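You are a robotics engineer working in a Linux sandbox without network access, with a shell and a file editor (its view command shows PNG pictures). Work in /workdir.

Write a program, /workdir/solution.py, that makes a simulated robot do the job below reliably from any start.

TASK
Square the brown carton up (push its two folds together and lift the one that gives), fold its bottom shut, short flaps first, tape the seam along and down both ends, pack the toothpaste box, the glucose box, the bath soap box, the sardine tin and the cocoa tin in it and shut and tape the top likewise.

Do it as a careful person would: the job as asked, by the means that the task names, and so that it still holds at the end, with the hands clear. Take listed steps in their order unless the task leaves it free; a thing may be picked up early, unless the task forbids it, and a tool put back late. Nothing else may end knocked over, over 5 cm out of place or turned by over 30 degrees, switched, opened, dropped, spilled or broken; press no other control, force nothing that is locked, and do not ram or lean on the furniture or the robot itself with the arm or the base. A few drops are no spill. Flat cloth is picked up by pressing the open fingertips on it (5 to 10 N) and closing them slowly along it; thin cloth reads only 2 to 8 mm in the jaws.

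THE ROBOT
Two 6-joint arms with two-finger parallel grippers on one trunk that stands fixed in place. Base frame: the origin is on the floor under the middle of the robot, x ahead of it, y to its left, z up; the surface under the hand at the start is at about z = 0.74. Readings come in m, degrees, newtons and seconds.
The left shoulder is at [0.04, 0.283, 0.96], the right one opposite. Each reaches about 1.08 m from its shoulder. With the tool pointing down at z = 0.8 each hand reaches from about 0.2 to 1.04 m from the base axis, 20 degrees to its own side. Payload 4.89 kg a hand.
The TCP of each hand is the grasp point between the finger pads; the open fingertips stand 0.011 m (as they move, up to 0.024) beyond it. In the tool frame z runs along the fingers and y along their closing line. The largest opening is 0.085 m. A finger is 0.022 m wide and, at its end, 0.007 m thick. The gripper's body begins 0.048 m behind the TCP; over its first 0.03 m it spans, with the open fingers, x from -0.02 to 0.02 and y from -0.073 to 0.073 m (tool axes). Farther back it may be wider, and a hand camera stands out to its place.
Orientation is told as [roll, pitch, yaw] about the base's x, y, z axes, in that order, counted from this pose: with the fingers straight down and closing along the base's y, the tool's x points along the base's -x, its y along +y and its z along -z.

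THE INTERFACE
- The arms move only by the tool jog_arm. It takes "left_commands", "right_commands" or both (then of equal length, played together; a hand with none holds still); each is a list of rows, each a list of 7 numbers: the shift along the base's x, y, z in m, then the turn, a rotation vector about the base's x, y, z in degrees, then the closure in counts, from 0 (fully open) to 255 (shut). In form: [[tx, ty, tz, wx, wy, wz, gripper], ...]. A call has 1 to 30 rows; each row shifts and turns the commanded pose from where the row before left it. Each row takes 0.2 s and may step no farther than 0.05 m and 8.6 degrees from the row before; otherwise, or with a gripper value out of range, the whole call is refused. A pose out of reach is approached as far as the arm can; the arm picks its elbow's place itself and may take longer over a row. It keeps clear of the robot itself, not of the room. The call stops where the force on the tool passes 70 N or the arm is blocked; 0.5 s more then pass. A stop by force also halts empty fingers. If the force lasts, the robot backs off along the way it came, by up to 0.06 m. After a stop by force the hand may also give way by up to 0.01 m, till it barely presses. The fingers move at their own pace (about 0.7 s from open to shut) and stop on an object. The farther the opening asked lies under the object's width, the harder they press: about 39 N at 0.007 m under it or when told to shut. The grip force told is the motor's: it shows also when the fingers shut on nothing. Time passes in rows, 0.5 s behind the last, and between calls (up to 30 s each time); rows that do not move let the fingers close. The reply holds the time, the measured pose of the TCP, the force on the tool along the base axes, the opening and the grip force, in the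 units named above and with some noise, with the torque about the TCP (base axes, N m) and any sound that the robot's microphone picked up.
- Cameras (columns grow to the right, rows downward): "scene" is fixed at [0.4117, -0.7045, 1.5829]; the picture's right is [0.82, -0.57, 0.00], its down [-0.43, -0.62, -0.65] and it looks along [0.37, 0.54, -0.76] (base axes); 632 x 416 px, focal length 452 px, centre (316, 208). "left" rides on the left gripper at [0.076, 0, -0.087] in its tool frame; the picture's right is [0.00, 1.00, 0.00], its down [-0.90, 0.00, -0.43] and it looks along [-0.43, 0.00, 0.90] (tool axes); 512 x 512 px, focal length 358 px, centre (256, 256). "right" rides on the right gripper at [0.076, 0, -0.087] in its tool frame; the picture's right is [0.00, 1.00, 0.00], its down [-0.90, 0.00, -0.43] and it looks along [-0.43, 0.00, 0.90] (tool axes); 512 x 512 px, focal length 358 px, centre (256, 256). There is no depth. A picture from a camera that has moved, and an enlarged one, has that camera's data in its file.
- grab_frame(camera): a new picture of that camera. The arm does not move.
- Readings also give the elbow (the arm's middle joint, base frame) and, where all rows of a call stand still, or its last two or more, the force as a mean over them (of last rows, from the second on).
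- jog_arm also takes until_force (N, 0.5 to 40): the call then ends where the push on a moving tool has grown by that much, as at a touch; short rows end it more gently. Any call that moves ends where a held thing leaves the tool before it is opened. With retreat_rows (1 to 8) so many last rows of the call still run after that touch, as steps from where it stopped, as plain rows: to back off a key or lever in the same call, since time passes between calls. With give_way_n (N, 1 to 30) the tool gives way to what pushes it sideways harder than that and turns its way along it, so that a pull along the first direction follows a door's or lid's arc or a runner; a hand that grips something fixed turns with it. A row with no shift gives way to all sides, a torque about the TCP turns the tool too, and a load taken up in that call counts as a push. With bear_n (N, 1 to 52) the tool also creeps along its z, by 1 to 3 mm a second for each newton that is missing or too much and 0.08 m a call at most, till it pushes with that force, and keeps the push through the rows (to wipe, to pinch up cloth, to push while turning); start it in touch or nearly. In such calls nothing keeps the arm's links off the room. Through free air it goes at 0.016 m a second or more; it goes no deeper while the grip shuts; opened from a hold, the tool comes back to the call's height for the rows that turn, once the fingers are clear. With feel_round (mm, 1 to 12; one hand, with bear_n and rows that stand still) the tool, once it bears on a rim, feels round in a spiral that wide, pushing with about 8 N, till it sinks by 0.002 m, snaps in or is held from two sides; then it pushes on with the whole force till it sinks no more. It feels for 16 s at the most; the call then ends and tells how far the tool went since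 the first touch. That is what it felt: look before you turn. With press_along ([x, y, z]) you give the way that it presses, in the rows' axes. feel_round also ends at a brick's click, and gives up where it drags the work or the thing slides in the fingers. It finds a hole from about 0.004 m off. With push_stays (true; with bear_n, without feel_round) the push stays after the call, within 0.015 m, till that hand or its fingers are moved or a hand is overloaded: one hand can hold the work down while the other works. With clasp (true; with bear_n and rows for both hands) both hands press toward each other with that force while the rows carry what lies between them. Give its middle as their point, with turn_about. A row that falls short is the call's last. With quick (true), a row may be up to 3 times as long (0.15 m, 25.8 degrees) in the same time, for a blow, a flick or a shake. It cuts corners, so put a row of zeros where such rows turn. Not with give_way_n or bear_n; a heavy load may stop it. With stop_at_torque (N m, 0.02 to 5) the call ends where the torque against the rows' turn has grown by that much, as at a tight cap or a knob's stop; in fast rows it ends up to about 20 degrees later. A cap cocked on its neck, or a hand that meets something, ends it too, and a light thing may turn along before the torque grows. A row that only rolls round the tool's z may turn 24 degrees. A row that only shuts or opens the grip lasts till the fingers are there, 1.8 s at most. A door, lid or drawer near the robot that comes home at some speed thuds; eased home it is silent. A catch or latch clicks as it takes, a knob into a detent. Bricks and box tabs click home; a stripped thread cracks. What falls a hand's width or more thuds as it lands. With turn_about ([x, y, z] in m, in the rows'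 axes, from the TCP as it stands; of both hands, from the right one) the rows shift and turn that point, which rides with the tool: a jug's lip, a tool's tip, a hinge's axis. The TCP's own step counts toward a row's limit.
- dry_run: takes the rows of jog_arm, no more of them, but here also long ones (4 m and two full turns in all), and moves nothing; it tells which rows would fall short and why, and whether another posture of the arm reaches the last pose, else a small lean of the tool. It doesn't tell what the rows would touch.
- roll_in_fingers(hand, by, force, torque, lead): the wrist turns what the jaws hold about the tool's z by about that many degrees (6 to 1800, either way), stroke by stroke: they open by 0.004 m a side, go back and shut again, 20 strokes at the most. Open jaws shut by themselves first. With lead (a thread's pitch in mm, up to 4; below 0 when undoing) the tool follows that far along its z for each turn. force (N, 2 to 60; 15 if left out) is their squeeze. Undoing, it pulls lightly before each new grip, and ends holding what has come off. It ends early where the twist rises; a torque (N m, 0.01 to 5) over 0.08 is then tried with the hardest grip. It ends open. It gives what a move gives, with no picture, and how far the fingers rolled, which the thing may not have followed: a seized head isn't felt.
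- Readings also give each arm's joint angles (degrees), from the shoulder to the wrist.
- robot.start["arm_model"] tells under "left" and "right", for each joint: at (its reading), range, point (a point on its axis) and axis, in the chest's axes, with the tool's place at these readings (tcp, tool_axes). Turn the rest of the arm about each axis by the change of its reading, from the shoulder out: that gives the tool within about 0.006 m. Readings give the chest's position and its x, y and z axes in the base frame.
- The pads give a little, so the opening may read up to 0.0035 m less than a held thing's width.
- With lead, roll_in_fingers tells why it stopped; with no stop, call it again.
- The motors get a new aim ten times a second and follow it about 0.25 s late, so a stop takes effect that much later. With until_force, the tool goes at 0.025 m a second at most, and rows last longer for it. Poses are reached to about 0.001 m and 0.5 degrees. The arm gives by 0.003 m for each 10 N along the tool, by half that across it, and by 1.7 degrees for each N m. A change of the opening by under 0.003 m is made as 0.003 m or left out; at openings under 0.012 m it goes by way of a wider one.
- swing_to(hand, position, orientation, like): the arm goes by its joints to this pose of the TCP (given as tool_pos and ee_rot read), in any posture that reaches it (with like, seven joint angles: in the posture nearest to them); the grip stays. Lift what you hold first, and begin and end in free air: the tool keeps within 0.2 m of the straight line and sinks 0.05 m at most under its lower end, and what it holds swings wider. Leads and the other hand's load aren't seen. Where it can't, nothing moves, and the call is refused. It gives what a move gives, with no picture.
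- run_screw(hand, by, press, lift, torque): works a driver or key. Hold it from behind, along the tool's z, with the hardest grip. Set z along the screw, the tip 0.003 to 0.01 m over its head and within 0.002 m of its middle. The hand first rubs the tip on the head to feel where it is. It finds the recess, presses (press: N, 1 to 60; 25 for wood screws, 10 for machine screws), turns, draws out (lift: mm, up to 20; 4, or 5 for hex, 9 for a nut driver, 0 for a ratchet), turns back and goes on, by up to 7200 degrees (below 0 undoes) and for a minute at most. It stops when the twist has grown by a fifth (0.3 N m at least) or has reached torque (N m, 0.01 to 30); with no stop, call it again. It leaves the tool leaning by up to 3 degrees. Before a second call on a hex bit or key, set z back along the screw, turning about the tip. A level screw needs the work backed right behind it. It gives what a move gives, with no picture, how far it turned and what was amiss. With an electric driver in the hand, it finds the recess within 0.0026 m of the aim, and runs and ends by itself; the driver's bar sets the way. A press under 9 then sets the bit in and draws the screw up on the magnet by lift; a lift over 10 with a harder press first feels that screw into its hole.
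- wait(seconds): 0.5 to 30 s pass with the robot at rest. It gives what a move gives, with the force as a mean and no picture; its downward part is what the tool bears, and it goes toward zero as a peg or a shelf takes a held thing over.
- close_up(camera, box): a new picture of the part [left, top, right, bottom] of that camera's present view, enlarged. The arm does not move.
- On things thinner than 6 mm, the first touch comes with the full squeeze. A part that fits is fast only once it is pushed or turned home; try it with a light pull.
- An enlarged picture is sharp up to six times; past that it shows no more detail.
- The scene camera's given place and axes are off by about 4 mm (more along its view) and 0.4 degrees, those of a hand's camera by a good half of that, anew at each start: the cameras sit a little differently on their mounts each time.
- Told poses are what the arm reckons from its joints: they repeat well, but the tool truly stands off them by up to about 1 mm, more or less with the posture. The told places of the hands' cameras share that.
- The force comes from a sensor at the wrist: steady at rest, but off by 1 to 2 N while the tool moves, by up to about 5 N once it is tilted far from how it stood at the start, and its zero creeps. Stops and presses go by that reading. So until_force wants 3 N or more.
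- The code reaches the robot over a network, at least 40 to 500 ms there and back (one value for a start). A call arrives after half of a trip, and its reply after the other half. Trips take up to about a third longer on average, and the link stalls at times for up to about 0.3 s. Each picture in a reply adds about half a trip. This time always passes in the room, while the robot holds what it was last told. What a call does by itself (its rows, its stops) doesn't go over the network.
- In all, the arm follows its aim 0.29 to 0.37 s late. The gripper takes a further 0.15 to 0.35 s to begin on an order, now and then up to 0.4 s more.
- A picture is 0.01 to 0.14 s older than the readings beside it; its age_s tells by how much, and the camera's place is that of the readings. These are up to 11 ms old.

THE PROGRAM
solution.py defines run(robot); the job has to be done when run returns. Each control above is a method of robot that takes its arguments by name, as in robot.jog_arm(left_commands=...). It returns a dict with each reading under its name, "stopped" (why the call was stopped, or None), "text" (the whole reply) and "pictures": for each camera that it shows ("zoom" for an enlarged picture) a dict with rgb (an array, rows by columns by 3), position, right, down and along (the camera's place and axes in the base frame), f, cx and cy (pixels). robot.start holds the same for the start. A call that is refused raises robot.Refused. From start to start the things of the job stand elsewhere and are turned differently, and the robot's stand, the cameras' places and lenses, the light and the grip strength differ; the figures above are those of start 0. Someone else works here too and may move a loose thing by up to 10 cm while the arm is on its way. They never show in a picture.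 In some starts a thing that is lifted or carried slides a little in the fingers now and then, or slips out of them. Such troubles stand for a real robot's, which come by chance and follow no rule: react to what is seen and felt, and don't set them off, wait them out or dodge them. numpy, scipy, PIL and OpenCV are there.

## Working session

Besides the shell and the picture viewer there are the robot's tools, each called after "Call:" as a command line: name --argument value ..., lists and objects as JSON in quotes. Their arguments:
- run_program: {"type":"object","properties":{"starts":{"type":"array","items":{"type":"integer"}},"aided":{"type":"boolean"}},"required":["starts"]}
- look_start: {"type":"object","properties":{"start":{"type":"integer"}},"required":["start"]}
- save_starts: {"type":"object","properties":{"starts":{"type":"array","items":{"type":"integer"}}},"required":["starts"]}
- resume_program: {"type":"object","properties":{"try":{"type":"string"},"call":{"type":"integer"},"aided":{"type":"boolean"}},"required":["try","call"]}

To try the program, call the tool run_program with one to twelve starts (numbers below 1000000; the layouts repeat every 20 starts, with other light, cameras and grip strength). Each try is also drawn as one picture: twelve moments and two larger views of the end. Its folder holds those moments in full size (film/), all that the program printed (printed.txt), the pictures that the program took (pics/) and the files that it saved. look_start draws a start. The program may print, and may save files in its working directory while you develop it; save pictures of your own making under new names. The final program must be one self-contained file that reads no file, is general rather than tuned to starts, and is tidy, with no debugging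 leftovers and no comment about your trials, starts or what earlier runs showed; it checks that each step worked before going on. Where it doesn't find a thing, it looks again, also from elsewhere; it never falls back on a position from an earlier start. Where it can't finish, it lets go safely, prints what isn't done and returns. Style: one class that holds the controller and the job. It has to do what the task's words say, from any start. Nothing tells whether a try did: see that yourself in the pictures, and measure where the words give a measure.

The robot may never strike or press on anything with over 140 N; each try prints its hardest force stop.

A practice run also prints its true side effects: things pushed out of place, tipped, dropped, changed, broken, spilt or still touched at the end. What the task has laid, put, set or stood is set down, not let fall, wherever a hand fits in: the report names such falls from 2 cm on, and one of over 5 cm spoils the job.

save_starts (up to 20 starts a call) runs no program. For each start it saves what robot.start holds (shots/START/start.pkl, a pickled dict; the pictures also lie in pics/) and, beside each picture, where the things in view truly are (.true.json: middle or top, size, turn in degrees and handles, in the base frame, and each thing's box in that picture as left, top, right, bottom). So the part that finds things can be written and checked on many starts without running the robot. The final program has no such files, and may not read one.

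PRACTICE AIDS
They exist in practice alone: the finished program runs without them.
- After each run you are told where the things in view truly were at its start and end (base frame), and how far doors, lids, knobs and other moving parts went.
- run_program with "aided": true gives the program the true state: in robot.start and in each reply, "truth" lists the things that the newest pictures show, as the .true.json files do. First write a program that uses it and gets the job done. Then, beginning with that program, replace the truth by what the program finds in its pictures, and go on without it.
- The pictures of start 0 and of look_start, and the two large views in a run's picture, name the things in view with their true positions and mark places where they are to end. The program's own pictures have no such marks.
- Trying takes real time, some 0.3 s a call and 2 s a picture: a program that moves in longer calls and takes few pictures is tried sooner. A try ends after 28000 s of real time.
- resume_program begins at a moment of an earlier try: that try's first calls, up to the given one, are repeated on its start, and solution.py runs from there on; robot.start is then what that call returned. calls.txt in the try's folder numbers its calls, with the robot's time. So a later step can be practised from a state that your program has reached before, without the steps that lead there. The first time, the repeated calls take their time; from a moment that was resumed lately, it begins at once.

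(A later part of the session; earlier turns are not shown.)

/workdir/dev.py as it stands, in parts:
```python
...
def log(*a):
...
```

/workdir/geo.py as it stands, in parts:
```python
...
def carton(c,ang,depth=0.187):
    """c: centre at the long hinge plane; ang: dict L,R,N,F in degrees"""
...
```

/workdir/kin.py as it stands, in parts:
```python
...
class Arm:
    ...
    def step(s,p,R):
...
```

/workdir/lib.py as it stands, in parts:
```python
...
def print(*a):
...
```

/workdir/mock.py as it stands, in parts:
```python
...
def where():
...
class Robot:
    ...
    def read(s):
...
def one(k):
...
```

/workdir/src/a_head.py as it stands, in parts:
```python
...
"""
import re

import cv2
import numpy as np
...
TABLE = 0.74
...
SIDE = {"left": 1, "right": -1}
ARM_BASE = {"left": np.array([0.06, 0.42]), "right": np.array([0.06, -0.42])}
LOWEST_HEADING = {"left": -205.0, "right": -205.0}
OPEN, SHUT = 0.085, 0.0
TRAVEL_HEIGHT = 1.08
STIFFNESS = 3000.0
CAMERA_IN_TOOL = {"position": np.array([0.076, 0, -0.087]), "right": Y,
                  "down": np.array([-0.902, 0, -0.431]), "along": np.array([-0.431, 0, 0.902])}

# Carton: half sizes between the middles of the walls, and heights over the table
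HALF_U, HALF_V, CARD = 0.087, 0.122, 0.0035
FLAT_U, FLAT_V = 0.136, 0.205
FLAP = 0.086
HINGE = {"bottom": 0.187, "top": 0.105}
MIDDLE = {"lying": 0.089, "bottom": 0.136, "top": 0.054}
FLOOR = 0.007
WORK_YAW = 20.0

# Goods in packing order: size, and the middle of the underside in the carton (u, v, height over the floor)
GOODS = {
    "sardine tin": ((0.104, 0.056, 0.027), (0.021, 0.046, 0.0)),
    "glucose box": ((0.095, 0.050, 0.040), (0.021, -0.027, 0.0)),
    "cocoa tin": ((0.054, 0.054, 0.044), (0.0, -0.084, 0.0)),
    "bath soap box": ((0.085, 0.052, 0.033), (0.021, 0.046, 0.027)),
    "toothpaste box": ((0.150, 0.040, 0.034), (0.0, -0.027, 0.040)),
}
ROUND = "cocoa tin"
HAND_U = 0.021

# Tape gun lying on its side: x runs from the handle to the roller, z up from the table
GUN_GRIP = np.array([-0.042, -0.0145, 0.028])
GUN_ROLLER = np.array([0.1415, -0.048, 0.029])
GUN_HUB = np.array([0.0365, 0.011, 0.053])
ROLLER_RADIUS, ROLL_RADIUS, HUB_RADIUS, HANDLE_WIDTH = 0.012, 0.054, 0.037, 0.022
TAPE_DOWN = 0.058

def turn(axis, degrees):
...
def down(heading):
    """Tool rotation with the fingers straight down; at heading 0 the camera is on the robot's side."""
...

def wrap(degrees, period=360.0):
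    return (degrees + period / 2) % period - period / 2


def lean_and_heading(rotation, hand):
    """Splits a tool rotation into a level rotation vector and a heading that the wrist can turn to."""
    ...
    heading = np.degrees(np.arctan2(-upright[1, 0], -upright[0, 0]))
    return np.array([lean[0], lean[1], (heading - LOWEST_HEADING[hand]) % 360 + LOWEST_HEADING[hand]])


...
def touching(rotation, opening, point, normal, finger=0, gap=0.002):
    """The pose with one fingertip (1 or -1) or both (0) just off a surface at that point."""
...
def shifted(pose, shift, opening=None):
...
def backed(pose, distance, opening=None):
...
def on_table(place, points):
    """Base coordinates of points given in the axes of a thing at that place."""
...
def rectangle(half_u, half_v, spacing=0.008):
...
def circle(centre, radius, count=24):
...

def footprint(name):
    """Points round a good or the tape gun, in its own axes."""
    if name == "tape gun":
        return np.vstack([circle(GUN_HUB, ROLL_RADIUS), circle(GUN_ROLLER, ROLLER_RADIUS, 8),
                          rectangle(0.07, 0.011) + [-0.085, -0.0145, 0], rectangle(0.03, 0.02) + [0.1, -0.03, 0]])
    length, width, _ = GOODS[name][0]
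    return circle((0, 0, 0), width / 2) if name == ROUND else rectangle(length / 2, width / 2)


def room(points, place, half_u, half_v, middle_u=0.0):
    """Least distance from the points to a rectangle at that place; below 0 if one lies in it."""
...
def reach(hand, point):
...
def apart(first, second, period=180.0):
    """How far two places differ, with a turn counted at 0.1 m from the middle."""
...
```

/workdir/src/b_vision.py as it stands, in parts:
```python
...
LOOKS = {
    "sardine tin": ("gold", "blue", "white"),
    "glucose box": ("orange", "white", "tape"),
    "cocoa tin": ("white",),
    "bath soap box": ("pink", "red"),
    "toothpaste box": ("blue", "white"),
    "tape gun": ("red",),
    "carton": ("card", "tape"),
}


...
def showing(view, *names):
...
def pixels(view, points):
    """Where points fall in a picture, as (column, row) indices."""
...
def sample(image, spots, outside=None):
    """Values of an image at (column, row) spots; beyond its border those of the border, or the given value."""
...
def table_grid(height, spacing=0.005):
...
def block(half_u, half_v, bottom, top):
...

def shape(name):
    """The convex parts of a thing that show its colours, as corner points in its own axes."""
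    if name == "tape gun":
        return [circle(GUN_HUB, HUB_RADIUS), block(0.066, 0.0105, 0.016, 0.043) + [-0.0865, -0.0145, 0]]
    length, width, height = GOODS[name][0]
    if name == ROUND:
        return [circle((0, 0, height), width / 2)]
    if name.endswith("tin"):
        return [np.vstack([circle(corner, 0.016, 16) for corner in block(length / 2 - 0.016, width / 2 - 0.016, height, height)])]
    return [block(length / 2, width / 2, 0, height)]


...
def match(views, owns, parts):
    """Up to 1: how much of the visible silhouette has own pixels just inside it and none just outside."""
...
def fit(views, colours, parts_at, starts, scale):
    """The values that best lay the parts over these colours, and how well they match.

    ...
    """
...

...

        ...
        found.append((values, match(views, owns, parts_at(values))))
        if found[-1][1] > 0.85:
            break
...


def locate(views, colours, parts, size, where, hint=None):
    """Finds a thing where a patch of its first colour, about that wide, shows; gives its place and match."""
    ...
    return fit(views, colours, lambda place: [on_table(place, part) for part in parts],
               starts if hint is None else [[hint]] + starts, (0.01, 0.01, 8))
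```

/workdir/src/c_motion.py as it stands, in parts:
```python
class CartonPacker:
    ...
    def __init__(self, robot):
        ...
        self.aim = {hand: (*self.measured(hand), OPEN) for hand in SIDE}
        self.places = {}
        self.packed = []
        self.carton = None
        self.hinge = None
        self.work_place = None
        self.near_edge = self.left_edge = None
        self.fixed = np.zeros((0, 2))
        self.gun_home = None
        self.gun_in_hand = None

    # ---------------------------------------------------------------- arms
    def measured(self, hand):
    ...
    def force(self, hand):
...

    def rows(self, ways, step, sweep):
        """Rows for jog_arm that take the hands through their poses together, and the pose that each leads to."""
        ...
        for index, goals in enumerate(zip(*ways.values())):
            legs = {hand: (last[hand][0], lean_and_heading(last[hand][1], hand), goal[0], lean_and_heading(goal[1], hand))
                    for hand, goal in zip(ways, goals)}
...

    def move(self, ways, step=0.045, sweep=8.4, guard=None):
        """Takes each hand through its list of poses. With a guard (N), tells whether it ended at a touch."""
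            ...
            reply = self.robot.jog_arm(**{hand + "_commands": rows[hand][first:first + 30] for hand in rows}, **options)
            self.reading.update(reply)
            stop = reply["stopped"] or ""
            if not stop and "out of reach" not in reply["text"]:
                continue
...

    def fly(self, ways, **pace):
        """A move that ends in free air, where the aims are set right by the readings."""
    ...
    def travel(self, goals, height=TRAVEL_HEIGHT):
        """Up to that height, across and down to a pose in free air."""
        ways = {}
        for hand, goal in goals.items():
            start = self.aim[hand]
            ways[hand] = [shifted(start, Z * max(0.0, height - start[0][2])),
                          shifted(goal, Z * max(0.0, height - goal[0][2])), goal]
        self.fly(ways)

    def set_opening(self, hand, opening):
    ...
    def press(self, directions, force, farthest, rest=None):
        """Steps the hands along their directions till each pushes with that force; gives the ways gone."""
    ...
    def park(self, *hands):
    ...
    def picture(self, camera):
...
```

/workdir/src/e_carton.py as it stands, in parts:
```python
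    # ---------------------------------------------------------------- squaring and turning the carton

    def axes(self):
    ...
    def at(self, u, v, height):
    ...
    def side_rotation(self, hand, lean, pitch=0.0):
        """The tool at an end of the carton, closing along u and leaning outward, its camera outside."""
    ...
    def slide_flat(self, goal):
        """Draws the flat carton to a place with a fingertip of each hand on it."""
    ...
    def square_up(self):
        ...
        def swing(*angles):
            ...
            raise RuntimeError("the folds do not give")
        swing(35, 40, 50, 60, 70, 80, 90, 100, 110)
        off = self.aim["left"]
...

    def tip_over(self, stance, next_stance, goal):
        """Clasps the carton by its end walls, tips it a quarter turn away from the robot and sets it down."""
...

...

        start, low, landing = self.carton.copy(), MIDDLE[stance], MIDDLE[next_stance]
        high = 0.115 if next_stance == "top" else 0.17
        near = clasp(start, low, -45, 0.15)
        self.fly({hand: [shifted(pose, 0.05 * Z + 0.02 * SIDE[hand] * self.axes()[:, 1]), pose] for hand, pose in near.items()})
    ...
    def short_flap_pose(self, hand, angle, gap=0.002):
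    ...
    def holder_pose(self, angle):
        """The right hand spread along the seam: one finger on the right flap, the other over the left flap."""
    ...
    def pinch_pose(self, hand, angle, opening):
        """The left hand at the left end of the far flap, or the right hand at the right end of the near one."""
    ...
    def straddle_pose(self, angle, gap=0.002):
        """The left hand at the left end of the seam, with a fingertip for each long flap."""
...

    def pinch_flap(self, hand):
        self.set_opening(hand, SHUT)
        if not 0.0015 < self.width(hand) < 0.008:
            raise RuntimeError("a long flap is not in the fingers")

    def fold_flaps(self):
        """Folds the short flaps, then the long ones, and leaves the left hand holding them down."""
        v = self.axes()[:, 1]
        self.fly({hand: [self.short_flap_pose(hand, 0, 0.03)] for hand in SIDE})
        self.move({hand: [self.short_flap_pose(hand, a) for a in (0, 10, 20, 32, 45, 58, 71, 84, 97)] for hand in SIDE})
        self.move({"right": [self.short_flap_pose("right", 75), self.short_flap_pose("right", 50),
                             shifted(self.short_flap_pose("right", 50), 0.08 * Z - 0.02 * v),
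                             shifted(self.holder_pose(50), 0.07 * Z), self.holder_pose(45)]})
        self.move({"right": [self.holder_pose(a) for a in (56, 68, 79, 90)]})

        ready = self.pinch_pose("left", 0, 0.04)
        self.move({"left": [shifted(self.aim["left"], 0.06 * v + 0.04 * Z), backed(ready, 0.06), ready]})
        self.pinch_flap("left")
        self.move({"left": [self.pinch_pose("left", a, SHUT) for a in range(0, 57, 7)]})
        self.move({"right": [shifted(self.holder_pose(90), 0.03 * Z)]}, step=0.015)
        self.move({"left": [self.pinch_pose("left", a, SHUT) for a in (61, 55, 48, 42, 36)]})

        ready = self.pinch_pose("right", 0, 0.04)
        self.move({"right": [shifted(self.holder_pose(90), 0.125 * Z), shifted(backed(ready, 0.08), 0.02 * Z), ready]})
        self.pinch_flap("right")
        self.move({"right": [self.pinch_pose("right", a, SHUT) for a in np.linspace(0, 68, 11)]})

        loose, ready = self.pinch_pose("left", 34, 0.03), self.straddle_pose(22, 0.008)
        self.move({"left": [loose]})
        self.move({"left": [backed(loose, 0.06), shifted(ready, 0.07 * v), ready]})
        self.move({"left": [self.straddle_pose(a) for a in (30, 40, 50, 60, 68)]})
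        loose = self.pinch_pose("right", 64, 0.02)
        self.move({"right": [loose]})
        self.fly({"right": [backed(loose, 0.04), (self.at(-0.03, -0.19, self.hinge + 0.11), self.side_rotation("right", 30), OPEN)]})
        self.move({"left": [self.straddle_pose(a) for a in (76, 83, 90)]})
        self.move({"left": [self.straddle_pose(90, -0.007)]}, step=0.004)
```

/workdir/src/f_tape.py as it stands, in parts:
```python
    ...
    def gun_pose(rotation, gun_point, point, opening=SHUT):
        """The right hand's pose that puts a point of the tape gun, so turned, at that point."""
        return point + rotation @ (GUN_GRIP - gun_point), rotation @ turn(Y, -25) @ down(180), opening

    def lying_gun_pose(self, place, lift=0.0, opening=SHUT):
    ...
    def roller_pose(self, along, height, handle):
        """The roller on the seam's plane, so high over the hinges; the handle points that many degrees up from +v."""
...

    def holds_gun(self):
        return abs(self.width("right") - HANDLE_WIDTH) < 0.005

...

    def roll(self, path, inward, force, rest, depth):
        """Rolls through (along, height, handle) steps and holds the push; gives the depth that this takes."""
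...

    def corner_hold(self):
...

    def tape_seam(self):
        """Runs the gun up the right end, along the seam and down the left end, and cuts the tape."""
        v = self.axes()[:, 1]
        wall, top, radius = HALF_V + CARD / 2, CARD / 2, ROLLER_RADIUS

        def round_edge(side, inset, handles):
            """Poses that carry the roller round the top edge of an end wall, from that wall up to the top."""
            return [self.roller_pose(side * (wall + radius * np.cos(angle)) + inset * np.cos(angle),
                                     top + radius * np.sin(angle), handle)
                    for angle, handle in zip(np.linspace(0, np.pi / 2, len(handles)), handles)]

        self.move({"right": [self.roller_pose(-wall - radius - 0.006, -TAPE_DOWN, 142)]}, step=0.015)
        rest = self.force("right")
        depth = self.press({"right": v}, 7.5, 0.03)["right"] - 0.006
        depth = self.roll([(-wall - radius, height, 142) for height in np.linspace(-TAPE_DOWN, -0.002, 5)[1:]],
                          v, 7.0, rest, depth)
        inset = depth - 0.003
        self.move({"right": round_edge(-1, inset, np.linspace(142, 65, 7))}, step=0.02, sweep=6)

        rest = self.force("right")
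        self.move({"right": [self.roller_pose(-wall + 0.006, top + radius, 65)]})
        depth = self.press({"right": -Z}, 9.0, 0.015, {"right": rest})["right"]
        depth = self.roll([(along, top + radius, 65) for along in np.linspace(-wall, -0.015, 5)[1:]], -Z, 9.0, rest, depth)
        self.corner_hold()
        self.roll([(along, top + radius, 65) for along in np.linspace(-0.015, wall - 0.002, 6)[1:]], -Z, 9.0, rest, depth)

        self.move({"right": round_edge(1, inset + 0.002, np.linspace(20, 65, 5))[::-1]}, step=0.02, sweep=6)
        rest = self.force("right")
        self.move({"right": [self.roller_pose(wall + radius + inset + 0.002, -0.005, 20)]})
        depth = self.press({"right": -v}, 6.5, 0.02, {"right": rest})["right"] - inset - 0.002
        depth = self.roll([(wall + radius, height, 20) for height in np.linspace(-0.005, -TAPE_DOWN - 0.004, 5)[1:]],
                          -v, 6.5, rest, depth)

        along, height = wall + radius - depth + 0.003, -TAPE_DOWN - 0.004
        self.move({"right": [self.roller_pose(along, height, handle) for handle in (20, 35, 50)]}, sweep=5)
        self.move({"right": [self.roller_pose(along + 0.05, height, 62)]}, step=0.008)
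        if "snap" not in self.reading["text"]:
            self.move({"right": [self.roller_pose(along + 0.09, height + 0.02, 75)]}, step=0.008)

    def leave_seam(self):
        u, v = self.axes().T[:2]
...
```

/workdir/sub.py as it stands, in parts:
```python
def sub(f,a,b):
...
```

```bash
cd /workdir && cp -r src src_v1 && python3 - <<'EOF'
from sub import sub
f='src/a_head.py'
sub(f,'''import re

import cv2''','''import contextlib
import re

import cv2''')
sub(f,'''LOWEST_HEADING = {"left": -205.0, "right": -205.0}
''','''LOWEST_HEADING = -205.0
''')
sub(f,'''STIFFNESS = 3000.0
''','''STIFFNESS = 3000.0
# Where a hand looks over the table from: x, height and lean
LOOKOUTS = ((0.45, 1.24, 0), (0.68, 1.2, 5), (0.54, 1.14, 0), (0.75, 1.12, 5))
LOOKOUT_Y = {"left": 0.11, "right": -0.45}
''')
sub(f,'''FLAP = 0.086
HINGE = {"bottom": 0.187, "top": 0.105}
MIDDLE = {"lying": 0.089, "bottom": 0.136, "top": 0.054}
FLOOR = 0.007
WORK_YAW = 20.0

# Goods in packing order: size, and the middle of the underside in the carton (u, v, height over the floor)
GOODS = {
    "sardine tin": ((0.104, 0.056, 0.027), (0.021, 0.046, 0.0)),
    "glucose box": ((0.095, 0.050, 0.040), (0.021, -0.027, 0.0)),
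    "cocoa tin": ((0.054, 0.054, 0.044), (0.0, -0.084, 0.0)),
    "bath soap box": ((0.085, 0.052, 0.033), (0.021, 0.046, 0.027)),
    "toothpaste box": ((0.150, 0.040, 0.034), (0.0, -0.027, 0.040)),
}
ROUND = "cocoa tin"
HAND_U = 0.021

# Tape gun lying on its side: x runs from the handle to the roller, z up from the table
''','''HINGE = {"bottom": 0.187, "top": 0.104}
FLOOR, CEILING = 0.007, 0.098
HEIGHT = {"flat": 0.009, "lying": 0.177, "bottom open": 0.270, "bottom shut": 0.186,
          "lying taped": 0.177, "top open": 0.187, "top shut": 0.103}
WALL_MIDDLE = {"lying": 0.089, "bottom": 0.136, "top": 0.054}
SPRUNG_BACK = 37.0
WORK_YAW = 20.0

# Goods in packing order, the tins at the bottom: size, u of the middle in the carton, and the v to try in turn
GOODS = {
    "sardine tin": ((0.104, 0.056, 0.027), 0.021, (0.046, -0.027)),
    "glucose box": ((0.095, 0.050, 0.040), 0.021, (-0.027, 0.046)),
    "cocoa tin": ((0.054, 0.054, 0.044), 0.0, (-0.084, -0.03)),
    "bath soap box": ((0.085, 0.052, 0.033), 0.021, (0.046, -0.027, -0.046)),
    "toothpaste box": ((0.150, 0.040, 0.034), 0.0, (-0.027, 0.046, -0.046)),
}
ROUND = "cocoa tin"
HAND_U, GRIP_HEIGHT, CARRY_HEIGHT, OVER_RIM = 0.021, 0.026, 0.062, 0.225

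# Tape gun lying on its side: x runs from the handle to the roller, z up from the table
GUN = "tape gun"
''')
sub(f,'TAPE_DOWN = 0.058','TAPE_DOWN = 0.057')
sub(f,'def lean_and_heading(rotation, hand):','def lean_and_heading(rotation):')
sub(f,'(heading - LOWEST_HEADING[hand]) % 360 + LOWEST_HEADING[hand]','(heading - LOWEST_HEADING) % 360 + LOWEST_HEADING')
sub(f,'''def footprint(name):
    """Points round a good or the tape gun, in its own axes."""
    if name == "tape gun":''','''def size_of(name, on_side):
    length, width, height = GOODS[name][0]
    return (length, height, width) if on_side else (length, width, height)


def footprint(name, on_side):
    """Points round a good or the tape gun, in its own axes."""
    if name == GUN:''')
sub(f,'''    length, width, _ = GOODS[name][0]
    return circle((0, 0, 0), width / 2) if name == ROUND else rectangle(length / 2, width / 2)''','''    length, width, _ = size_of(name, on_side)
    return circle((0, 0, 0), width / 2) if name == ROUND and not on_side else rectangle(length / 2, width / 2)''')

f='src/b_vision.py'
sub(f,'''    "tape gun": ("red",),
    "carton": ("card", "tape"),
}
''','''    GUN: ("red",),
    "carton": ("card", "tape"),
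}
# Matches from which a thing is taken for certain, and under which it counts as not seen
CERTAIN, UNSEEN = 0.85, 0.55
''')
sub(f,'''def shape(name):
    """The convex parts of a thing that show its colours, as corner points in its own axes."""
    if name == "tape gun":
        return [circle(GUN_HUB, HUB_RADIUS), block(0.066, 0.0105, 0.016, 0.043) + [-0.0865, -0.0145, 0]]
    length, width, height = GOODS[name][0]
    if name == ROUND:
        return [circle((0, 0, height), width / 2)]
    if name.endswith("tin"):
        return [np.vstack([circle(corner, 0.016, 16) for corner in block(length / 2 - 0.016, width / 2 - 0.016, height, height)])]
    return [block(length / 2, width / 2, 0, height)]
''','''def appearance(name, on_side):
    """A thing's colours, and the convex parts that show them as corner points in its own axes."""
    colours = LOOKS[name]
    if name == GUN:
        return colours, [circle(GUN_HUB, HUB_RADIUS), block(0.066, 0.0105, 0.016, 0.043) + [-0.0865, -0.0145, 0]]
    length, width, height = GOODS[name][0]
    points = block(length / 2, width / 2, 0, height)
    if name.endswith("tin"):
        radius = width / 2 if name == ROUND else 0.016
        corners = block(length / 2 - radius, width / 2 - radius, 0 if on_side else height, height)
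        points = np.vstack([circle(corner, radius) for corner in np.unique(corners, axis=0)])
        colours = ("green", *colours) if on_side else colours
    return colours, [points[:, [0, 2, 1]] + [0, -height / 2, width / 2] if on_side else points]


def carton_shape(stage):
    """The carton's corner points in its own axes; the flaps are a little narrower than their walls."""
    height = HEIGHT[stage]
    if stage == "flat":
        return np.vstack([block(FLAT_U, FLAT_V - 0.006, 0, height), block(0.05, FLAT_V - 0.002, 0, height)])
    if stage.startswith("lying"):
        points = np.vstack([block(FLAT_U - 0.001, HALF_V - 0.006, 0, height), block(FLAT_U - 0.004, HALF_V, 0.006, height - 0.006)])
        return np.minimum(points, [0.05, 1, 1]) if stage == "lying taped" else points
    return np.vstack([block(HALF_U, HALF_V - 0.006, 0.002, height), block(HALF_U - 0.006, HALF_V, 0.002, height - 0.003)])
''')
sub(f,'if found[-1][1] > 0.85:','if found[-1][1] > CERTAIN:')
sub(f,'''               starts if hint is None else [[hint]] + starts, (0.01, 0.01, 8))
''','''               starts if hint is None else [[hint]] + starts, (0.01, 0.01, 8))


def tape_contrast(view, carton, points):
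    """How much yellower the carton is at these points of the seam's plane than to both sides of them."""
    logs = np.log(cv2.GaussianBlur(view["rgb"].astype(np.float32), (0, 0), 1.5) + 4)
    on, off = ([sample(logs[..., 0] - logs[..., 2], pixels(view, on_table(carton, points + side * u * X))) for side in (1, -1)]
               for u in (0.011, 0.045))
    return np.mean(on, axis=0) - np.mean(off, axis=0)
''')

f='src/c_motion.py'
sub(f,'''        self.places = {}
        self.packed = []
        self.carton = None
        self.hinge = None
        self.work_place = None
        self.near_edge = self.left_edge = None
        self.fixed = np.zeros((0, 2))
        self.gun_home = None
        self.gun_in_hand = None
''','''        self.sounds = ""
        self.near_edge = self.left_edge = None
        self.fixed = np.zeros((0, 2))
        self.places = {}
        self.on_side = dict.fromkeys([GUN, *GOODS], False)
        self.stage, self.carton, self.work_place = "flat", None, None
        self.hinge, self.creased = None, set()
        self.taken = None
        self.gun_home = self.hub_at_grasp = None
''')
sub(f,'''    def rows(self, ways''','''    def holds(self, hand):
        return self.aim[hand][2] == SHUT and self.width(hand) > 0.015

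    def rows(self, ways''')
sub(f,'lean_and_heading(last[hand][1], hand), goal[0], lean_and_heading(goal[1], hand))','lean_and_heading(last[hand][1]), goal[0], lean_and_heading(goal[1]))')
sub(f,'''            self.reading.update(reply)
''','''            self.reading.update(reply)
            self.sounds += " ".join(re.findall(r"heard:.*", reply["text"]))
''')
sub(f,'''        """Up to that height, across and down to a pose in free air."""
        ways = {}
        for hand, goal in goals.items():
            start = self.aim[hand]
            ways[hand] = [shifted(start, Z * max(0.0, height - start[0][2])),
                          shifted(goal, Z * max(0.0, height - goal[0][2])), goal]
        self.fly(ways)
''','''        """Up to that height, across and down to a pose in free air; straight there if the hand is all but there."""
        ways = {}
        for hand, goal in goals.items():
            start = self.aim[hand]
            near = np.linalg.norm(goal[0] - start[0]) + 0.1 * np.linalg.norm(goal[1] - start[1]) < 0.04
            ways[hand] = [goal if near else shifted(pose, Z * max(0.0, height - pose[0][2])) for pose in (start, goal)] + [goal]
        self.fly(ways)
''')
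EOF
cat > src/d_look.py <<'EOF'

    # ---------------------------------------------------------------- looking

    def on_the_table(self, grid):
        return (grid[..., 0] > self.near_edge) & (grid[..., 1] < self.left_edge) & (grid[..., 0] < self.near_edge + 0.7)

    def in_the_carton(self, grid):
        local = np.abs((grid - self.at(0, 0, 0)) @ self.axes())
        return (local[..., 0] < HALF_U) & (local[..., 1] < HALF_V)

    def look_over(self, hands, x, height, lean):
        self.travel({hand: (np.array([x, LOOKOUT_Y[hand], height]), turn(Y, lean) @ down(0), OPEN) for hand in hands})
        return [self.picture(hand) for hand in hands]

    def sighting(self, name, views, where, base=0.0):
        """The match, the place and whether it lies on its side, of a thing whose underside is that high."""
        found = []
        for on_side in (self.on_side[name], not self.on_side[name]):
            colours, parts = appearance(name, on_side)
            place, quality = locate(views, colours, [part + base * Z for part in parts], 0.05, where, self.places.get(name))
            found.append((quality * bool(where(on_table(place, [0, 0, 0]))), place, on_side))
            if name == GUN or found[-1][0] > 0.9:
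                break
        return max(found, key=lambda result: result[0])

    def note(self, name, sighting):
        if sighting[0] < UNSEEN:
            raise RuntimeError(f"the {name} is not seen")
        _, self.places[name], self.on_side[name] = sighting

    def find_thing(self, name, hand):
        self.note(name, self.sighting(name, [self.picture(hand)], self.on_the_table))

    def seek(self, name, hand):
        """Looks for a lost thing from one lookout after another, and for a good in the open carton too."""
        sightings = []
        for lookout in LOOKOUTS:
            sightings.append(self.sighting(name, self.look_over([hand], *lookout), self.on_the_table))
            if sightings[-1][0] > CERTAIN:
                break
        best = max(sightings, key=lambda result: result[0])
        if best[0] < CERTAIN and name in GOODS:
            self.travel({hand: (self.at(0, 0.045, 0.33), self.side_rotation(hand, -18), OPEN)})
            views = [self.picture(hand)]
            if max(self.sighting(name, views, self.in_the_carton, FLOOR + base)[0] for base in (0, 0.035)) > max(best[0], 0.5):
                del self.places[name]
                return
        self.note(name, best)

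    def survey(self, lookouts):
        """Finds the table's edges, the flat carton, the tape gun, the goods and whatever else stands there."""
        views = [view for lookout in lookouts for view in self.look_over(SIDE, *lookout)]
        grid = table_grid(0.0)
        free = np.max([sample(showing(view, "table"), pixels(view, grid), 0) for view in views], axis=0) > 0.5
        free = ndimage.binary_opening(free, iterations=2)
        if (free.sum(0) > 30).sum() < 60:
            raise RuntimeError("the table is not seen")
        self.near_edge = min(self.near_edge or 1.0, grid[np.argmax(free.sum(1) > 60), 0, 0])
        self.left_edge = grid[0, np.flatnonzero(free.sum(0) > 30)[-1], 1]
        if self.see_carton(views, ["flat"]) < UNSEEN:
            raise RuntimeError("the carton is not seen")
        known = [on_table(self.carton, block(FLAT_U, FLAT_V, 0.002, 0.011))]
        for name in (GUN, *GOODS):
            self.note(name, self.sighting(name, views, self.on_the_table))
            rim = footprint(name, self.on_side[name]) * [1, 1, 0]
            known.append(on_table(self.places[name], np.vstack([rim, rim + Z * (0.058 if name == GUN else self.size(name)[2])])))
        for view in views:
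            bare = showing(view, "table").astype(np.uint8)
            for points in known:
                cv2.fillConvexPoly(bare, cv2.convexHull(pixels(view, points).astype(np.int32)), 1)
            free |= sample(bare, pixels(view, grid), 0) > 0.5
        right_edge = grid[0, np.argmax(free.sum(0) > 30), 1]
        taken = ndimage.binary_opening(~free & self.on_the_table(grid) & (grid[..., 1] > right_edge), iterations=2)
        self.fixed = grid[taken & ~ndimage.binary_erosion(taken, iterations=2)][:, :2]

    def see_carton(self, views, stages):
        """Notes at which of these stages the carton is seen, and where; gives the match."""
        found = []
        for stage in stages:
            found.append((*locate(views, LOOKS["carton"], [carton_shape(stage)], 0.2, self.on_the_table, self.carton), stage))
            if found[-1][1] > CERTAIN:
                break
        place, quality, stage = max(found, key=lambda result: result[1])
        if quality > 0.35:
            self.stage, self.carton = stage, np.array([place[0], place[1], wrap(place[2], 180)])
        return quality

    def viewpoint(self, hand, out, height):
        return self.at(0, SIDE[hand] * out, height), self.side_rotation(hand, 20), OPEN

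    def find_carton(self, *stages):
        """Looks at the carton from both its ends, and again from higher up if in doubt; gives the pictures."""
        height = max(HEIGHT[stage] for stage in stages)
        near = (0.17, 0.2) if stages == ("flat",) else (0.22, height + 0.11)
        for out, over, enough in ((*near, 0.75), (0.22, height + 0.2, 0.35)):
            self.travel({hand: self.viewpoint(hand, out, over) for hand in SIDE}, height=TABLE + max(0.18, height + 0.08))
            views = [self.picture(hand) for hand in SIDE]
            if self.see_carton(views, stages) > enough:
                return views
        raise RuntimeError(f"the carton is not seen {stages[0]}")

    def watch_carton(self, stage, out, height):
        """Makes sure with the right hand's camera alone that the carton is at that stage, and finds it."""
        self.travel({"right": self.viewpoint("right", out, height)}, height=0)
        if self.see_carton([self.picture("right")], [stage]) < 0.7:
            raise RuntimeError(f"the carton is not seen with its {stage}")

    def taped(self, views):
        """Whether the pictures from both ends show tape all along the seam and down each end wall."""
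        seam = np.array([(0, v, self.hinge) for v in np.linspace(-0.11, 0.11, 12)])
        along = np.max([tape_contrast(view, self.carton, seam) for view in views], axis=0)
        walls = [tape_contrast(view, self.carton, np.array([(0, side * HALF_V, self.hinge - z) for z in (0.012, 0.025, 0.038)]))
                 for view, side in zip(views, SIDE.values())]
        return min(along.min(), np.min(walls)) > 0.12

    def hub_offset(self):
        """How far the hub of the tape roll is from where it belongs in the right hand."""
        position, rotation = self.measured("right")
        gun = rotation @ GUN_TO_TOOL.T
        disc = position + (circle(GUN_HUB, HUB_RADIUS, 48) - GUN_GRIP) @ gun.T
        offset, quality = fit([self.picture("right")], ("red", "pink"), lambda shift: [disc + gun @ shift],
                              [[np.zeros(3)]], (0.004, 0.004, 0.004))
        if quality < 0.3:
            raise RuntimeError("the tape gun is not seen in the fingers")
        return offset
EOF
python3 - <<'EOF'
from sub import sub
sub('src/a_head.py','''def wrap(degrees''','''GUN_TO_TOOL = turn(Y, -25) @ down(180)


def wrap(degrees''')
f='src/e_carton.py'
sub(f,'''    # ---------------------------------------------------------------- squaring and''','''
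    # ---------------------------------------------------------------- squaring and''') if not open(f).read().startswith('\n') else None
sub(f,'''        swing(35, 40,''','''        self.stage = "lying"
        swing(35, 40,''')
sub(f,'def tip_over(self, stance, next_stance, goal):','def tip_over(self, stage):')
sub(f,'''        start, low, landing = self.carton.copy(), MIDDLE[stance], MIDDLE[next_stance]
        high = 0.115 if next_stance == "top" else 0.17
''','''        start, goal = self.carton.copy(), self.work_place
        low, landing = (WALL_MIDDLE[name.split()[0]] for name in (self.stage, stage))
        high = 0.115 if stage == "top open" else 0.17
''')
t=open(f).read()
i=t.index('    def pinch_flap(')
t=t[:i]+'''    def pinch_flap(self, hand):
        self.set_opening(hand, SHUT)
        if hand not in self.creased and not 0.0015 < self.width(hand) < 0.008:
            raise RuntimeError("a long flap is not in the fingers")
        self.creased.add(hand)

    def fold_three_flaps(self):
        """Folds both short flaps, then the far long flap over them; the left hand keeps hold of that one."""
        v = self.axes()[:, 1]
        self.fly({hand: [self.short_flap_pose(hand, 0, 0.03)] for hand in SIDE})
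        self.move({hand: [self.short_flap_pose(hand, a) for a in (0, 10, 20, 32, 45, 58, 71, 84, 97)] for hand in SIDE})
        self.move({"right": [self.short_flap_pose("right", 75), self.short_flap_pose("right", 50),
                             shifted(self.short_flap_pose("right", 50), 0.08 * Z - 0.02 * v),
                             shifted(self.holder_pose(50), 0.07 * Z), self.holder_pose(45)]})
        self.move({"right": [self.holder_pose(a) for a in (56, 68, 79, 90)]})

        ready = self.pinch_pose("left", 0, 0.04)
        self.move({"left": [shifted(self.aim["left"], 0.06 * v + 0.04 * Z), backed(ready, 0.06), ready]})
        self.pinch_flap("left")
        self.move({"left": [self.pinch_pose("left", a, SHUT) for a in range(0, 57, 7)]})
        self.move({"right": [shifted(self.holder_pose(90), 0.03 * Z)]}, step=0.015)
        self.move({"left": [self.pinch_pose("left", a, SHUT) for a in (61, 55, 48, 42, 36)]})
        self.move({"right": [shifted(self.holder_pose(90), 0.125 * Z)]})

    def fold_flaps(self):
        """Folds all four flaps, or those that have sprung back, and leaves the left hand holding them down."""
        first_time = not self.creased
        if first_time:
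            self.fold_three_flaps()
        angle = SPRUNG_BACK if "right" in self.creased else 0.0
        ready = self.pinch_pose("right", angle, 0.04)
        self.move({"right": [shifted(backed(ready, 0.08), 0.02 * Z), ready]})
        self.pinch_flap("right")
        self.move({"right": [self.pinch_pose("right", a, SHUT) for a in np.linspace(angle, 68, 11)]})

        loose, ready = self.pinch_pose("left", 34, 0.03), self.straddle_pose(22, 0.008)
        if first_time:
            self.move({"left": [loose]})
        self.move({"left": [backed(loose, 0.06), shifted(ready, 0.07 * self.axes()[:, 1]), ready]})
        self.move({"left": [self.straddle_pose(a) for a in (30, 40, 50, 60, 68)]})
        loose = self.pinch_pose("right", 64, 0.02)
        self.move({"right": [loose]})
        self.fly({"right": [backed(loose, 0.04), (self.at(-0.03, -0.19, self.hinge + 0.11), self.side_rotation("right", 30), OPEN)]})
        self.move({"left": [self.straddle_pose(a) for a in (76, 83, 90)]})
        self.move({"left": [self.straddle_pose(90, -0.007)]}, step=0.004)
'''
open(f,'w').write(t)

f='src/f_tape.py'
t=open(f).read()
i=t.index('    def holds_gun('); j=t.index('    def roll(')
t=t[:i]+'''    def approach_gun(self):
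        """Brings the right hand over the tape gun and finds it from there."""
        for _ in range(4):
            place = self.places[GUN]
            self.travel({"right": self.lying_gun_pose(place, 0.13, 0.06)}, height=1.02)
            try:
                self.find_thing(GUN, "right")
            except RuntimeError:
                self.seek(GUN, "right")
            else:
                if apart(place, self.places[GUN], 360) < 0.03:
                    return
        raise RuntimeError("the tape gun does not stay where it is seen")

    def take_gun(self):
        self.approach_gun()
        place = self.places[GUN]
        self.fly({"right": [self.lying_gun_pose(place, 0.05, 0.06)]})
        if self.move({"right": [self.lying_gun_pose(place, 0, 0.06)]}, guard=8):
            raise RuntimeError("the fingers met something at the tape gun")
        self.set_opening("right", SHUT)
        self.hub_at_grasp = self.hub_offset()
        if abs(self.width("right") - HANDLE_WIDTH) > 0.005 or np.linalg.norm(self.hub_at_grasp) > 0.012:
            self.set_opening("right", 0.06)
            raise RuntimeError("the tape gun is not properly in the fingers")
        self.gun_home = place if self.gun_home is None else self.gun_home
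        self.move({"right": [self.lying_gun_pose(place, 0.03)]}, step=0.015)
        self.check_gun()

    def check_gun(self):
        if np.linalg.norm(self.hub_offset() - self.hub_at_grasp) > 0.0045:
            raise RuntimeError("the tape gun has slid in the fingers")

    def gun_turning_place(self):
        return self.at(-0.03, -0.40, 0.33)

    def ready_gun(self):
        """Takes the tape gun and brings it upright, with its roller off the right end wall."""
        self.take_gun()
        start, ready = self.aim["right"], self.roller_pose(-HALF_V - 0.04, -TAPE_DOWN, 142)
        above = self.gun_turning_place()
        self.move({"right": [shifted(start, Z * (above[2] - start[0][2])), (above, start[1], SHUT),
                             (above, ready[1], SHUT), ready]})
        self.check_gun()

    def return_gun(self):
        """Lays the tape gun down where it was taken."""
        home, above = self.lying_gun_pose(self.gun_home), self.gun_turning_place()
        position, rotation, _ = start = self.aim["right"]
        if abs(rotation[2, 2]) < 0.7:
            roller = position + rotation @ GUN_TO_TOOL.T @ (GUN_ROLLER - GUN_GRIP)
            way = [shifted(start, Z * max(0.0, TABLE + self.hinge + 0.05 - roller[2])), self.roller_pose(-HALF_V - 0.04, 0.05, 100),
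                   (above, self.roller_pose(0, 0, 142)[1], SHUT), (above, home[1], SHUT), shifted(home, Z * (above[2] - home[0][2]))]
        else:
            lift = max(0.045, position[2] - home[0][2]) if apart(self.places[GUN], self.gun_home, 360) < 0.03 else 0.25
            way = [shifted(start, Z * (home[0][2] + lift - position[2])), shifted(home, lift * Z)]
        self.move({"right": way + [shifted(home, 0.045 * Z)]})
        self.places[GUN] = self.gun_home
        self.move({"right": [shifted(home, -0.008 * Z)]}, guard=4)
        self.set_opening("right", 0.06)
        self.fly({"right": [self.lying_gun_pose(self.gun_home, 0.13, 0.06)]})

    def see_gun_home(self):
        """Makes sure that the tape gun lies where it was found."""
        for _ in range(4):
            self.approach_gun()
            if self.gun_home is None or apart(self.places[GUN], self.gun_home, 360) < 0.03:
                self.gun_home = None
                return
            if self.succeeds(self.take_gun, hands=["right"]):
                self.succeeds(self.return_gun, hands=["right"])
        raise RuntimeError("the tape gun is not back in its place")

'''+t[j:]
t=t.replace('rotation @ turn(Y, -25) @ down(180), opening','rotation @ GUN_TO_TOOL, opening')
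i=t.index('    def tape_seam(')
t=t[:i]+'''    def tape_seam(self):
        """Runs the gun up the right end, along the seam and down the left end, and cuts the tape."""
        u, v = self.axes().T[:2]
        top = CARD / 2 + ROLLER_RADIUS
        wall = HALF_V + top

        def round_edge(side, gap, handles):
            """Poses that carry the roller round the top edge of an end wall, from that wall up to the top."""
            return [self.roller_pose(side * (wall - ROLLER_RADIUS + (ROLLER_RADIUS + gap) * np.cos(angle)),
                                     CARD / 2 + ROLLER_RADIUS * np.sin(angle), handle)
                    for angle, handle in zip(np.linspace(0, np.pi / 2, len(handles)), handles)]

        self.press({"left": -Z}, 16.0, 0.02, {"left": np.zeros(3)})
        self.move({"right": [self.roller_pose(-wall - 0.008, -TAPE_DOWN, 142)]}, step=0.015)
        rest = self.force("right")
        depth = self.press({"right": v}, 7.5, 0.03)["right"] - 0.008
        depth = self.roll([(-wall, height, 142) for height in np.linspace(-TAPE_DOWN, -0.004, 5)[1:]], v, 7.0, rest, depth)
        self.carton = self.carton + [*(depth - 0.003) * v[:2], 0]
        self.move({"right": round_edge(-1, 0.0, np.linspace(142, 65, 7))}, step=0.02, sweep=6)

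        rest = self.force("right")
        self.move({"right": [self.roller_pose(-HALF_V + 0.009, top, 65)]})
        depth = self.press({"right": -Z}, 9.0, 0.02, {"right": rest})["right"]
        depth = self.roll([(along, top, 65) for along in np.linspace(-HALF_V, -0.015, 5)[1:]], -Z, 9.0, rest, depth)
        self.corner_hold()
        self.roll([(along, top, 65) for along in np.linspace(-0.015, HALF_V, 6)[1:]], -Z, 9.0, rest, depth)

        self.move({"right": round_edge(1, 0.003, np.linspace(20, 65, 5))[::-1]}, step=0.02, sweep=6)
        rest = self.force("right")
        self.move({"right": [self.roller_pose(wall + 0.002, -0.008, 20)]})
        depth = self.press({"right": -v}, 6.5, 0.025, {"right": rest})["right"] - 0.002
        lowest = -TAPE_DOWN - 0.003
        depth = self.roll([(wall, height, 20) for height in np.linspace(-0.008, lowest, 5)[1:]], -v, 6.5, rest, depth)

        along, self.sounds = wall - depth + 0.003, ""
        self.move({"right": [self.roller_pose(along, lowest, handle) for handle in (20, 35, 50)]}, sweep=5)
        self.move({"right": [self.roller_pose(along + 0.05, lowest, 62)]}, step=0.008)
        if "snap" not in self.sounds:
            self.move({"right": [self.roller_pose(along + 0.09, lowest + 0.02, 75)]}, step=0.008)
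        self.fly({"left": [shifted(self.aim["left"], 0.05 * Z + 0.03 * u), shifted(self.aim["left"], 0.14 * Z + 0.08 * u + 0.3 * v)]})
'''
open(f,'w').write(t)
EOF
cat > src/g_goods.py <<'EOF'

    # ---------------------------------------------------------------- goods

    def size(self, name):
        return size_of(name, self.on_side[name])

    def is_round(self, name):
        return name == ROUND and not self.on_side[name]

    def outline(self, name, place=None):
        return on_table(self.places[name] if place is None else place, footprint(name, self.on_side[name]))[:, :2]

    def others(self, name):
        """Points of everything low on the table but that thing."""
        return np.vstack([self.fixed] + [self.outline(other) for other in self.places if other != name])

    def carton_zone(self, margin=0.0):
        half_u, half_v = (FLAT_U, FLAT_V) if self.stage == "flat" else (HALF_U, HALF_V)
        return self.carton, half_u + margin, half_v + margin

    def walls(self):
        return on_table(self.carton, rectangle(*self.carton_zone()[1:]))[:, :2]

    def grasp_pose(self, name, place, heading, lift=0.0, spare=0.0):
        """The left hand's pose on a good at that place, open by so much more than its width."""
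        lean, ahead = (19, 0.0) if name == ROUND else (0, HAND_U - GOODS[name][1])
        point = on_table((place[0], place[1], heading), [ahead, 0, GRIP_HEIGHT + lift])
        return point, turn(Z, heading) @ turn(Y, -lean) @ down(0), self.size(name)[1] + spare if spare else SHUT

    def hand_fits(self, name, place, heading):
        """Whether the left hand reaches a good at that place with its body clear of all that is tall."""
        tall = self.fixed if self.stage == "flat" else np.vstack([self.fixed, self.walls()])
        point, rotation, _ = self.grasp_pose(name, place, heading)
        hand = (point[0], point[1], heading)
        return (reach("left", point - 0.242 * rotation[:, 2]) < 0.875 and room(tall, hand, 0.054, 0.072) > 0.008
                and room(tall, hand, 0.08, 0.04, -0.07 if name == ROUND else -0.025) > 0.008)

    def choose_grasp(self, name, place):
        """The heading and spare opening with which the left hand gets at a good, or None."""
        low = np.vstack([self.others(name), self.walls()])
        wanted = WORK_YAW - 90 * (name == ROUND)
        headings = np.arange(-150, 31, 15) if self.is_round(name) else wrap(place[2] + np.array([0, 180]))
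        for spare in (0.022, 0.012):
            for heading in sorted(headings, key=lambda h: abs(h - wanted)):
                hand = (*self.grasp_pose(name, place, heading)[0][:2], heading)
                if (-170 < heading < 120 and self.hand_fits(name, place, heading)
                        and room(low, hand, 0.012, (self.size(name)[1] + spare) / 2 + 0.0135) > 0.002):
                    return heading, spare
        return None

    def spots(self, name):
        """Places on the table within the left hand's reach for a good as it is turned, the nearest first."""
        place = self.places[name]
        grid = [np.array([x, y, place[2]]) for x in np.arange(self.near_edge + 0.06, 0.9, 0.02)
                for y in np.arange(-0.2, self.left_edge - 0.05, 0.02) if 0.33 < reach("left", (x, y)) < 0.84]
        return sorted(grid, key=lambda spot: apart(spot, place))

    def free_place(self, name, keep_out, straight):
        """The nearest place on the table where a good is out of the way and can be taken again."""
        place, others = self.places[name], cKDTree(self.others(name))
        least = min(others.query(self.outline(name))[0].min() - 0.002, 0.004)
        for goal in self.spots(name):
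            points = self.outline(name, goal)
            if (points[:, 0].min() > self.near_edge + 0.015 and points[:, 1].max() < self.left_edge - 0.015
                    and all(room(points, *zone) > 0.008 for zone in keep_out + [self.carton_zone(0.03)])
                    and others.query(np.vstack([points, goal[:2]]))[0].min() > (0.012 if straight else 0.03)
                    and self.choose_grasp(name, goal)
                    and (not straight or all(others.query(self.outline(name, between))[0].min() > least
                                             for between in np.linspace(place, goal, 12)))):
                return goal
        raise RuntimeError(f"there is no free place for the {name}")

    def lifting_place(self, name, heading):
        """Where a good is lifted to the carton's rim: over bare table, well inside its edges and in easy reach."""
        place, others = self.places[name], cKDTree(self.others(name))

        def cost(spot):
            inside = min(spot[0] - self.near_edge, self.left_edge - spot[1])
            clear = min(others.query(self.outline(name, spot))[0].min(), room(self.outline(name, spot), *self.carton_zone(0.06)))
            return (apart(spot, place) + 3 * max(0.0, 0.2 - inside) + 5 * max(0.0, 0.04 - clear)
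                    + 10 * max(0.0, reach("left", spot) - 0.8))

        return next((spot for spot in sorted([place] + self.spots(name), key=cost)
                     if all(self.hand_fits(name, between, heading) for between in np.linspace(place, spot, 8))), place)

    def approach_good(self, name):
        """Brings the left hand over a good and finds it from there; gives the grasp, or None if there is none."""
        for _ in range(4):
            place = self.places[name]
            grasp = self.choose_grasp(name, place)
            self.travel({"left": self.grasp_pose(name, place, grasp[0], 0.12, 0.03) if grasp else
                         backed(self.fingertip_pose(name, place, 0), 0.13, OPEN)}, height=0.9 if self.stage == "flat" else 1.02)
            self.find_thing(name, "left")
            if np.hypot(*(place - self.places[name])[:2]) < 0.02:
                again = self.choose_grasp(name, self.places[name])
                if not again or grasp and abs(again[0] - grasp[0]) < 40:
                    return again
        raise RuntimeError(f"the {name} does not stay where it is seen")

    def take_good(self, name, heading, spare):
        place = self.places[name]
        self.fly({"left": [self.grasp_pose(name, place, heading, self.size(name)[2] + 0.005, spare)]})
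        if self.move({"left": [self.grasp_pose(name, place, heading, 0, spare)]}, guard=5):
            raise RuntimeError(f"the fingers met something at the {name}")
        self.set_opening("left", SHUT)
        misfit, self.on_side[name] = min((abs(self.width("left") - size_of(name, side)[1]), side) for side in (False, True))
        if misfit > 0.006:
            self.set_opening("left", min(OPEN, self.width("left") + 0.012))
            raise RuntimeError(f"the {name} is not properly in the fingers")
        self.taken = name, heading
        self.move({"left": [self.grasp_pose(name, place, heading, CARRY_HEIGHT)]}, step=0.02)

    def lower_good(self, name, place, heading, lowest, highest):
        """Lowers the held good till it rests and lets go; False, still holding it, if it lands too high or nowhere."""
        touched = self.move({"left": [self.grasp_pose(name, place, heading, lowest - 0.008)]}, guard=4)
        if not touched or self.measured("left")[0][2] > TABLE + GRIP_HEIGHT + highest:
            return False
        self.set_opening("left", self.size(name)[1] + 0.008)
        return True

    def put_back(self):
        """Sets the held good down where it was taken."""
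        name, heading = self.taken
        self.travel({"left": self.grasp_pose(name, self.places[name], heading, CARRY_HEIGHT)},
                    height=TABLE + GRIP_HEIGHT + (CARRY_HEIGHT if self.stage == "flat" else OVER_RIM))
        self.lower_good(name, self.places[name], heading, 0.0, CARRY_HEIGHT)

    def fingertip_pose(self, name, place, gap):
        """The left hand leaning toward its shoulder, with its shut fingertips over a good."""
        away = place[:2] - ARM_BASE["left"]
        rotation = turn(Z, np.degrees(np.arctan2(away[1], away[0]))) @ turn(Y, -35) @ down(0)
        return touching(rotation, SHUT, on_table(place, [0, 0, self.size(name)[2]]), Z, gap=gap)

    def move_good(self, name, keep_out, grasp):
        """Puts a good somewhere free: in the fingers if they get at it, else drawn along under a fingertip."""
        place, goal = self.places[name], self.free_place(name, keep_out if grasp else [], straight=not grasp)
        if grasp:
            self.take_good(name, *grasp)
            self.move({"left": [self.grasp_pose(name, goal, grasp[0], lift) for lift in (CARRY_HEIGHT, 0.035)]}, step=0.035)
            if not self.lower_good(name, goal, grasp[0], 0.0, 0.022):
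                raise RuntimeError(f"the {name} does not come to rest on the table")
        else:
            behind = place - 0.008 * (goal - place) / np.hypot(*(goal - place)[:2])
            self.fly({"left": [self.fingertip_pose(name, behind, gap) for gap in (0.04, 0.004)]}, step=0.03)
            self.press({"left": -Z}, 4.0, 0.015)
            self.move({"left": [shifted(self.aim["left"], [*(goal - place)[:2], 0])]}, step=0.012)
        self.places[name] = goal
        self.fly({"left": [shifted(self.aim["left"], 0.05 * Z), shifted(backed(self.aim["left"], 0.07), 0.05 * Z)]})

    def put_in(self, name):
        """Takes a good from the table and sets it down in the first of its places where the flaps will shut over it."""
        for _ in range(3):
            grasp = self.approach_good(name)
            if grasp:
                break
            self.move_good(name, [], None)
        else:
            raise RuntimeError(f"the hand does not get at the {name}")
        spot = self.lifting_place(name, grasp[0])
        self.take_good(name, *grasp)
        self.move({"left": [self.grasp_pose(name, spot, grasp[0], lift) for lift in (CARRY_HEIGHT, OVER_RIM)]}, step=0.035)
        before = self.carton
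        self.watch_carton("top open", 0.3, 0.3)
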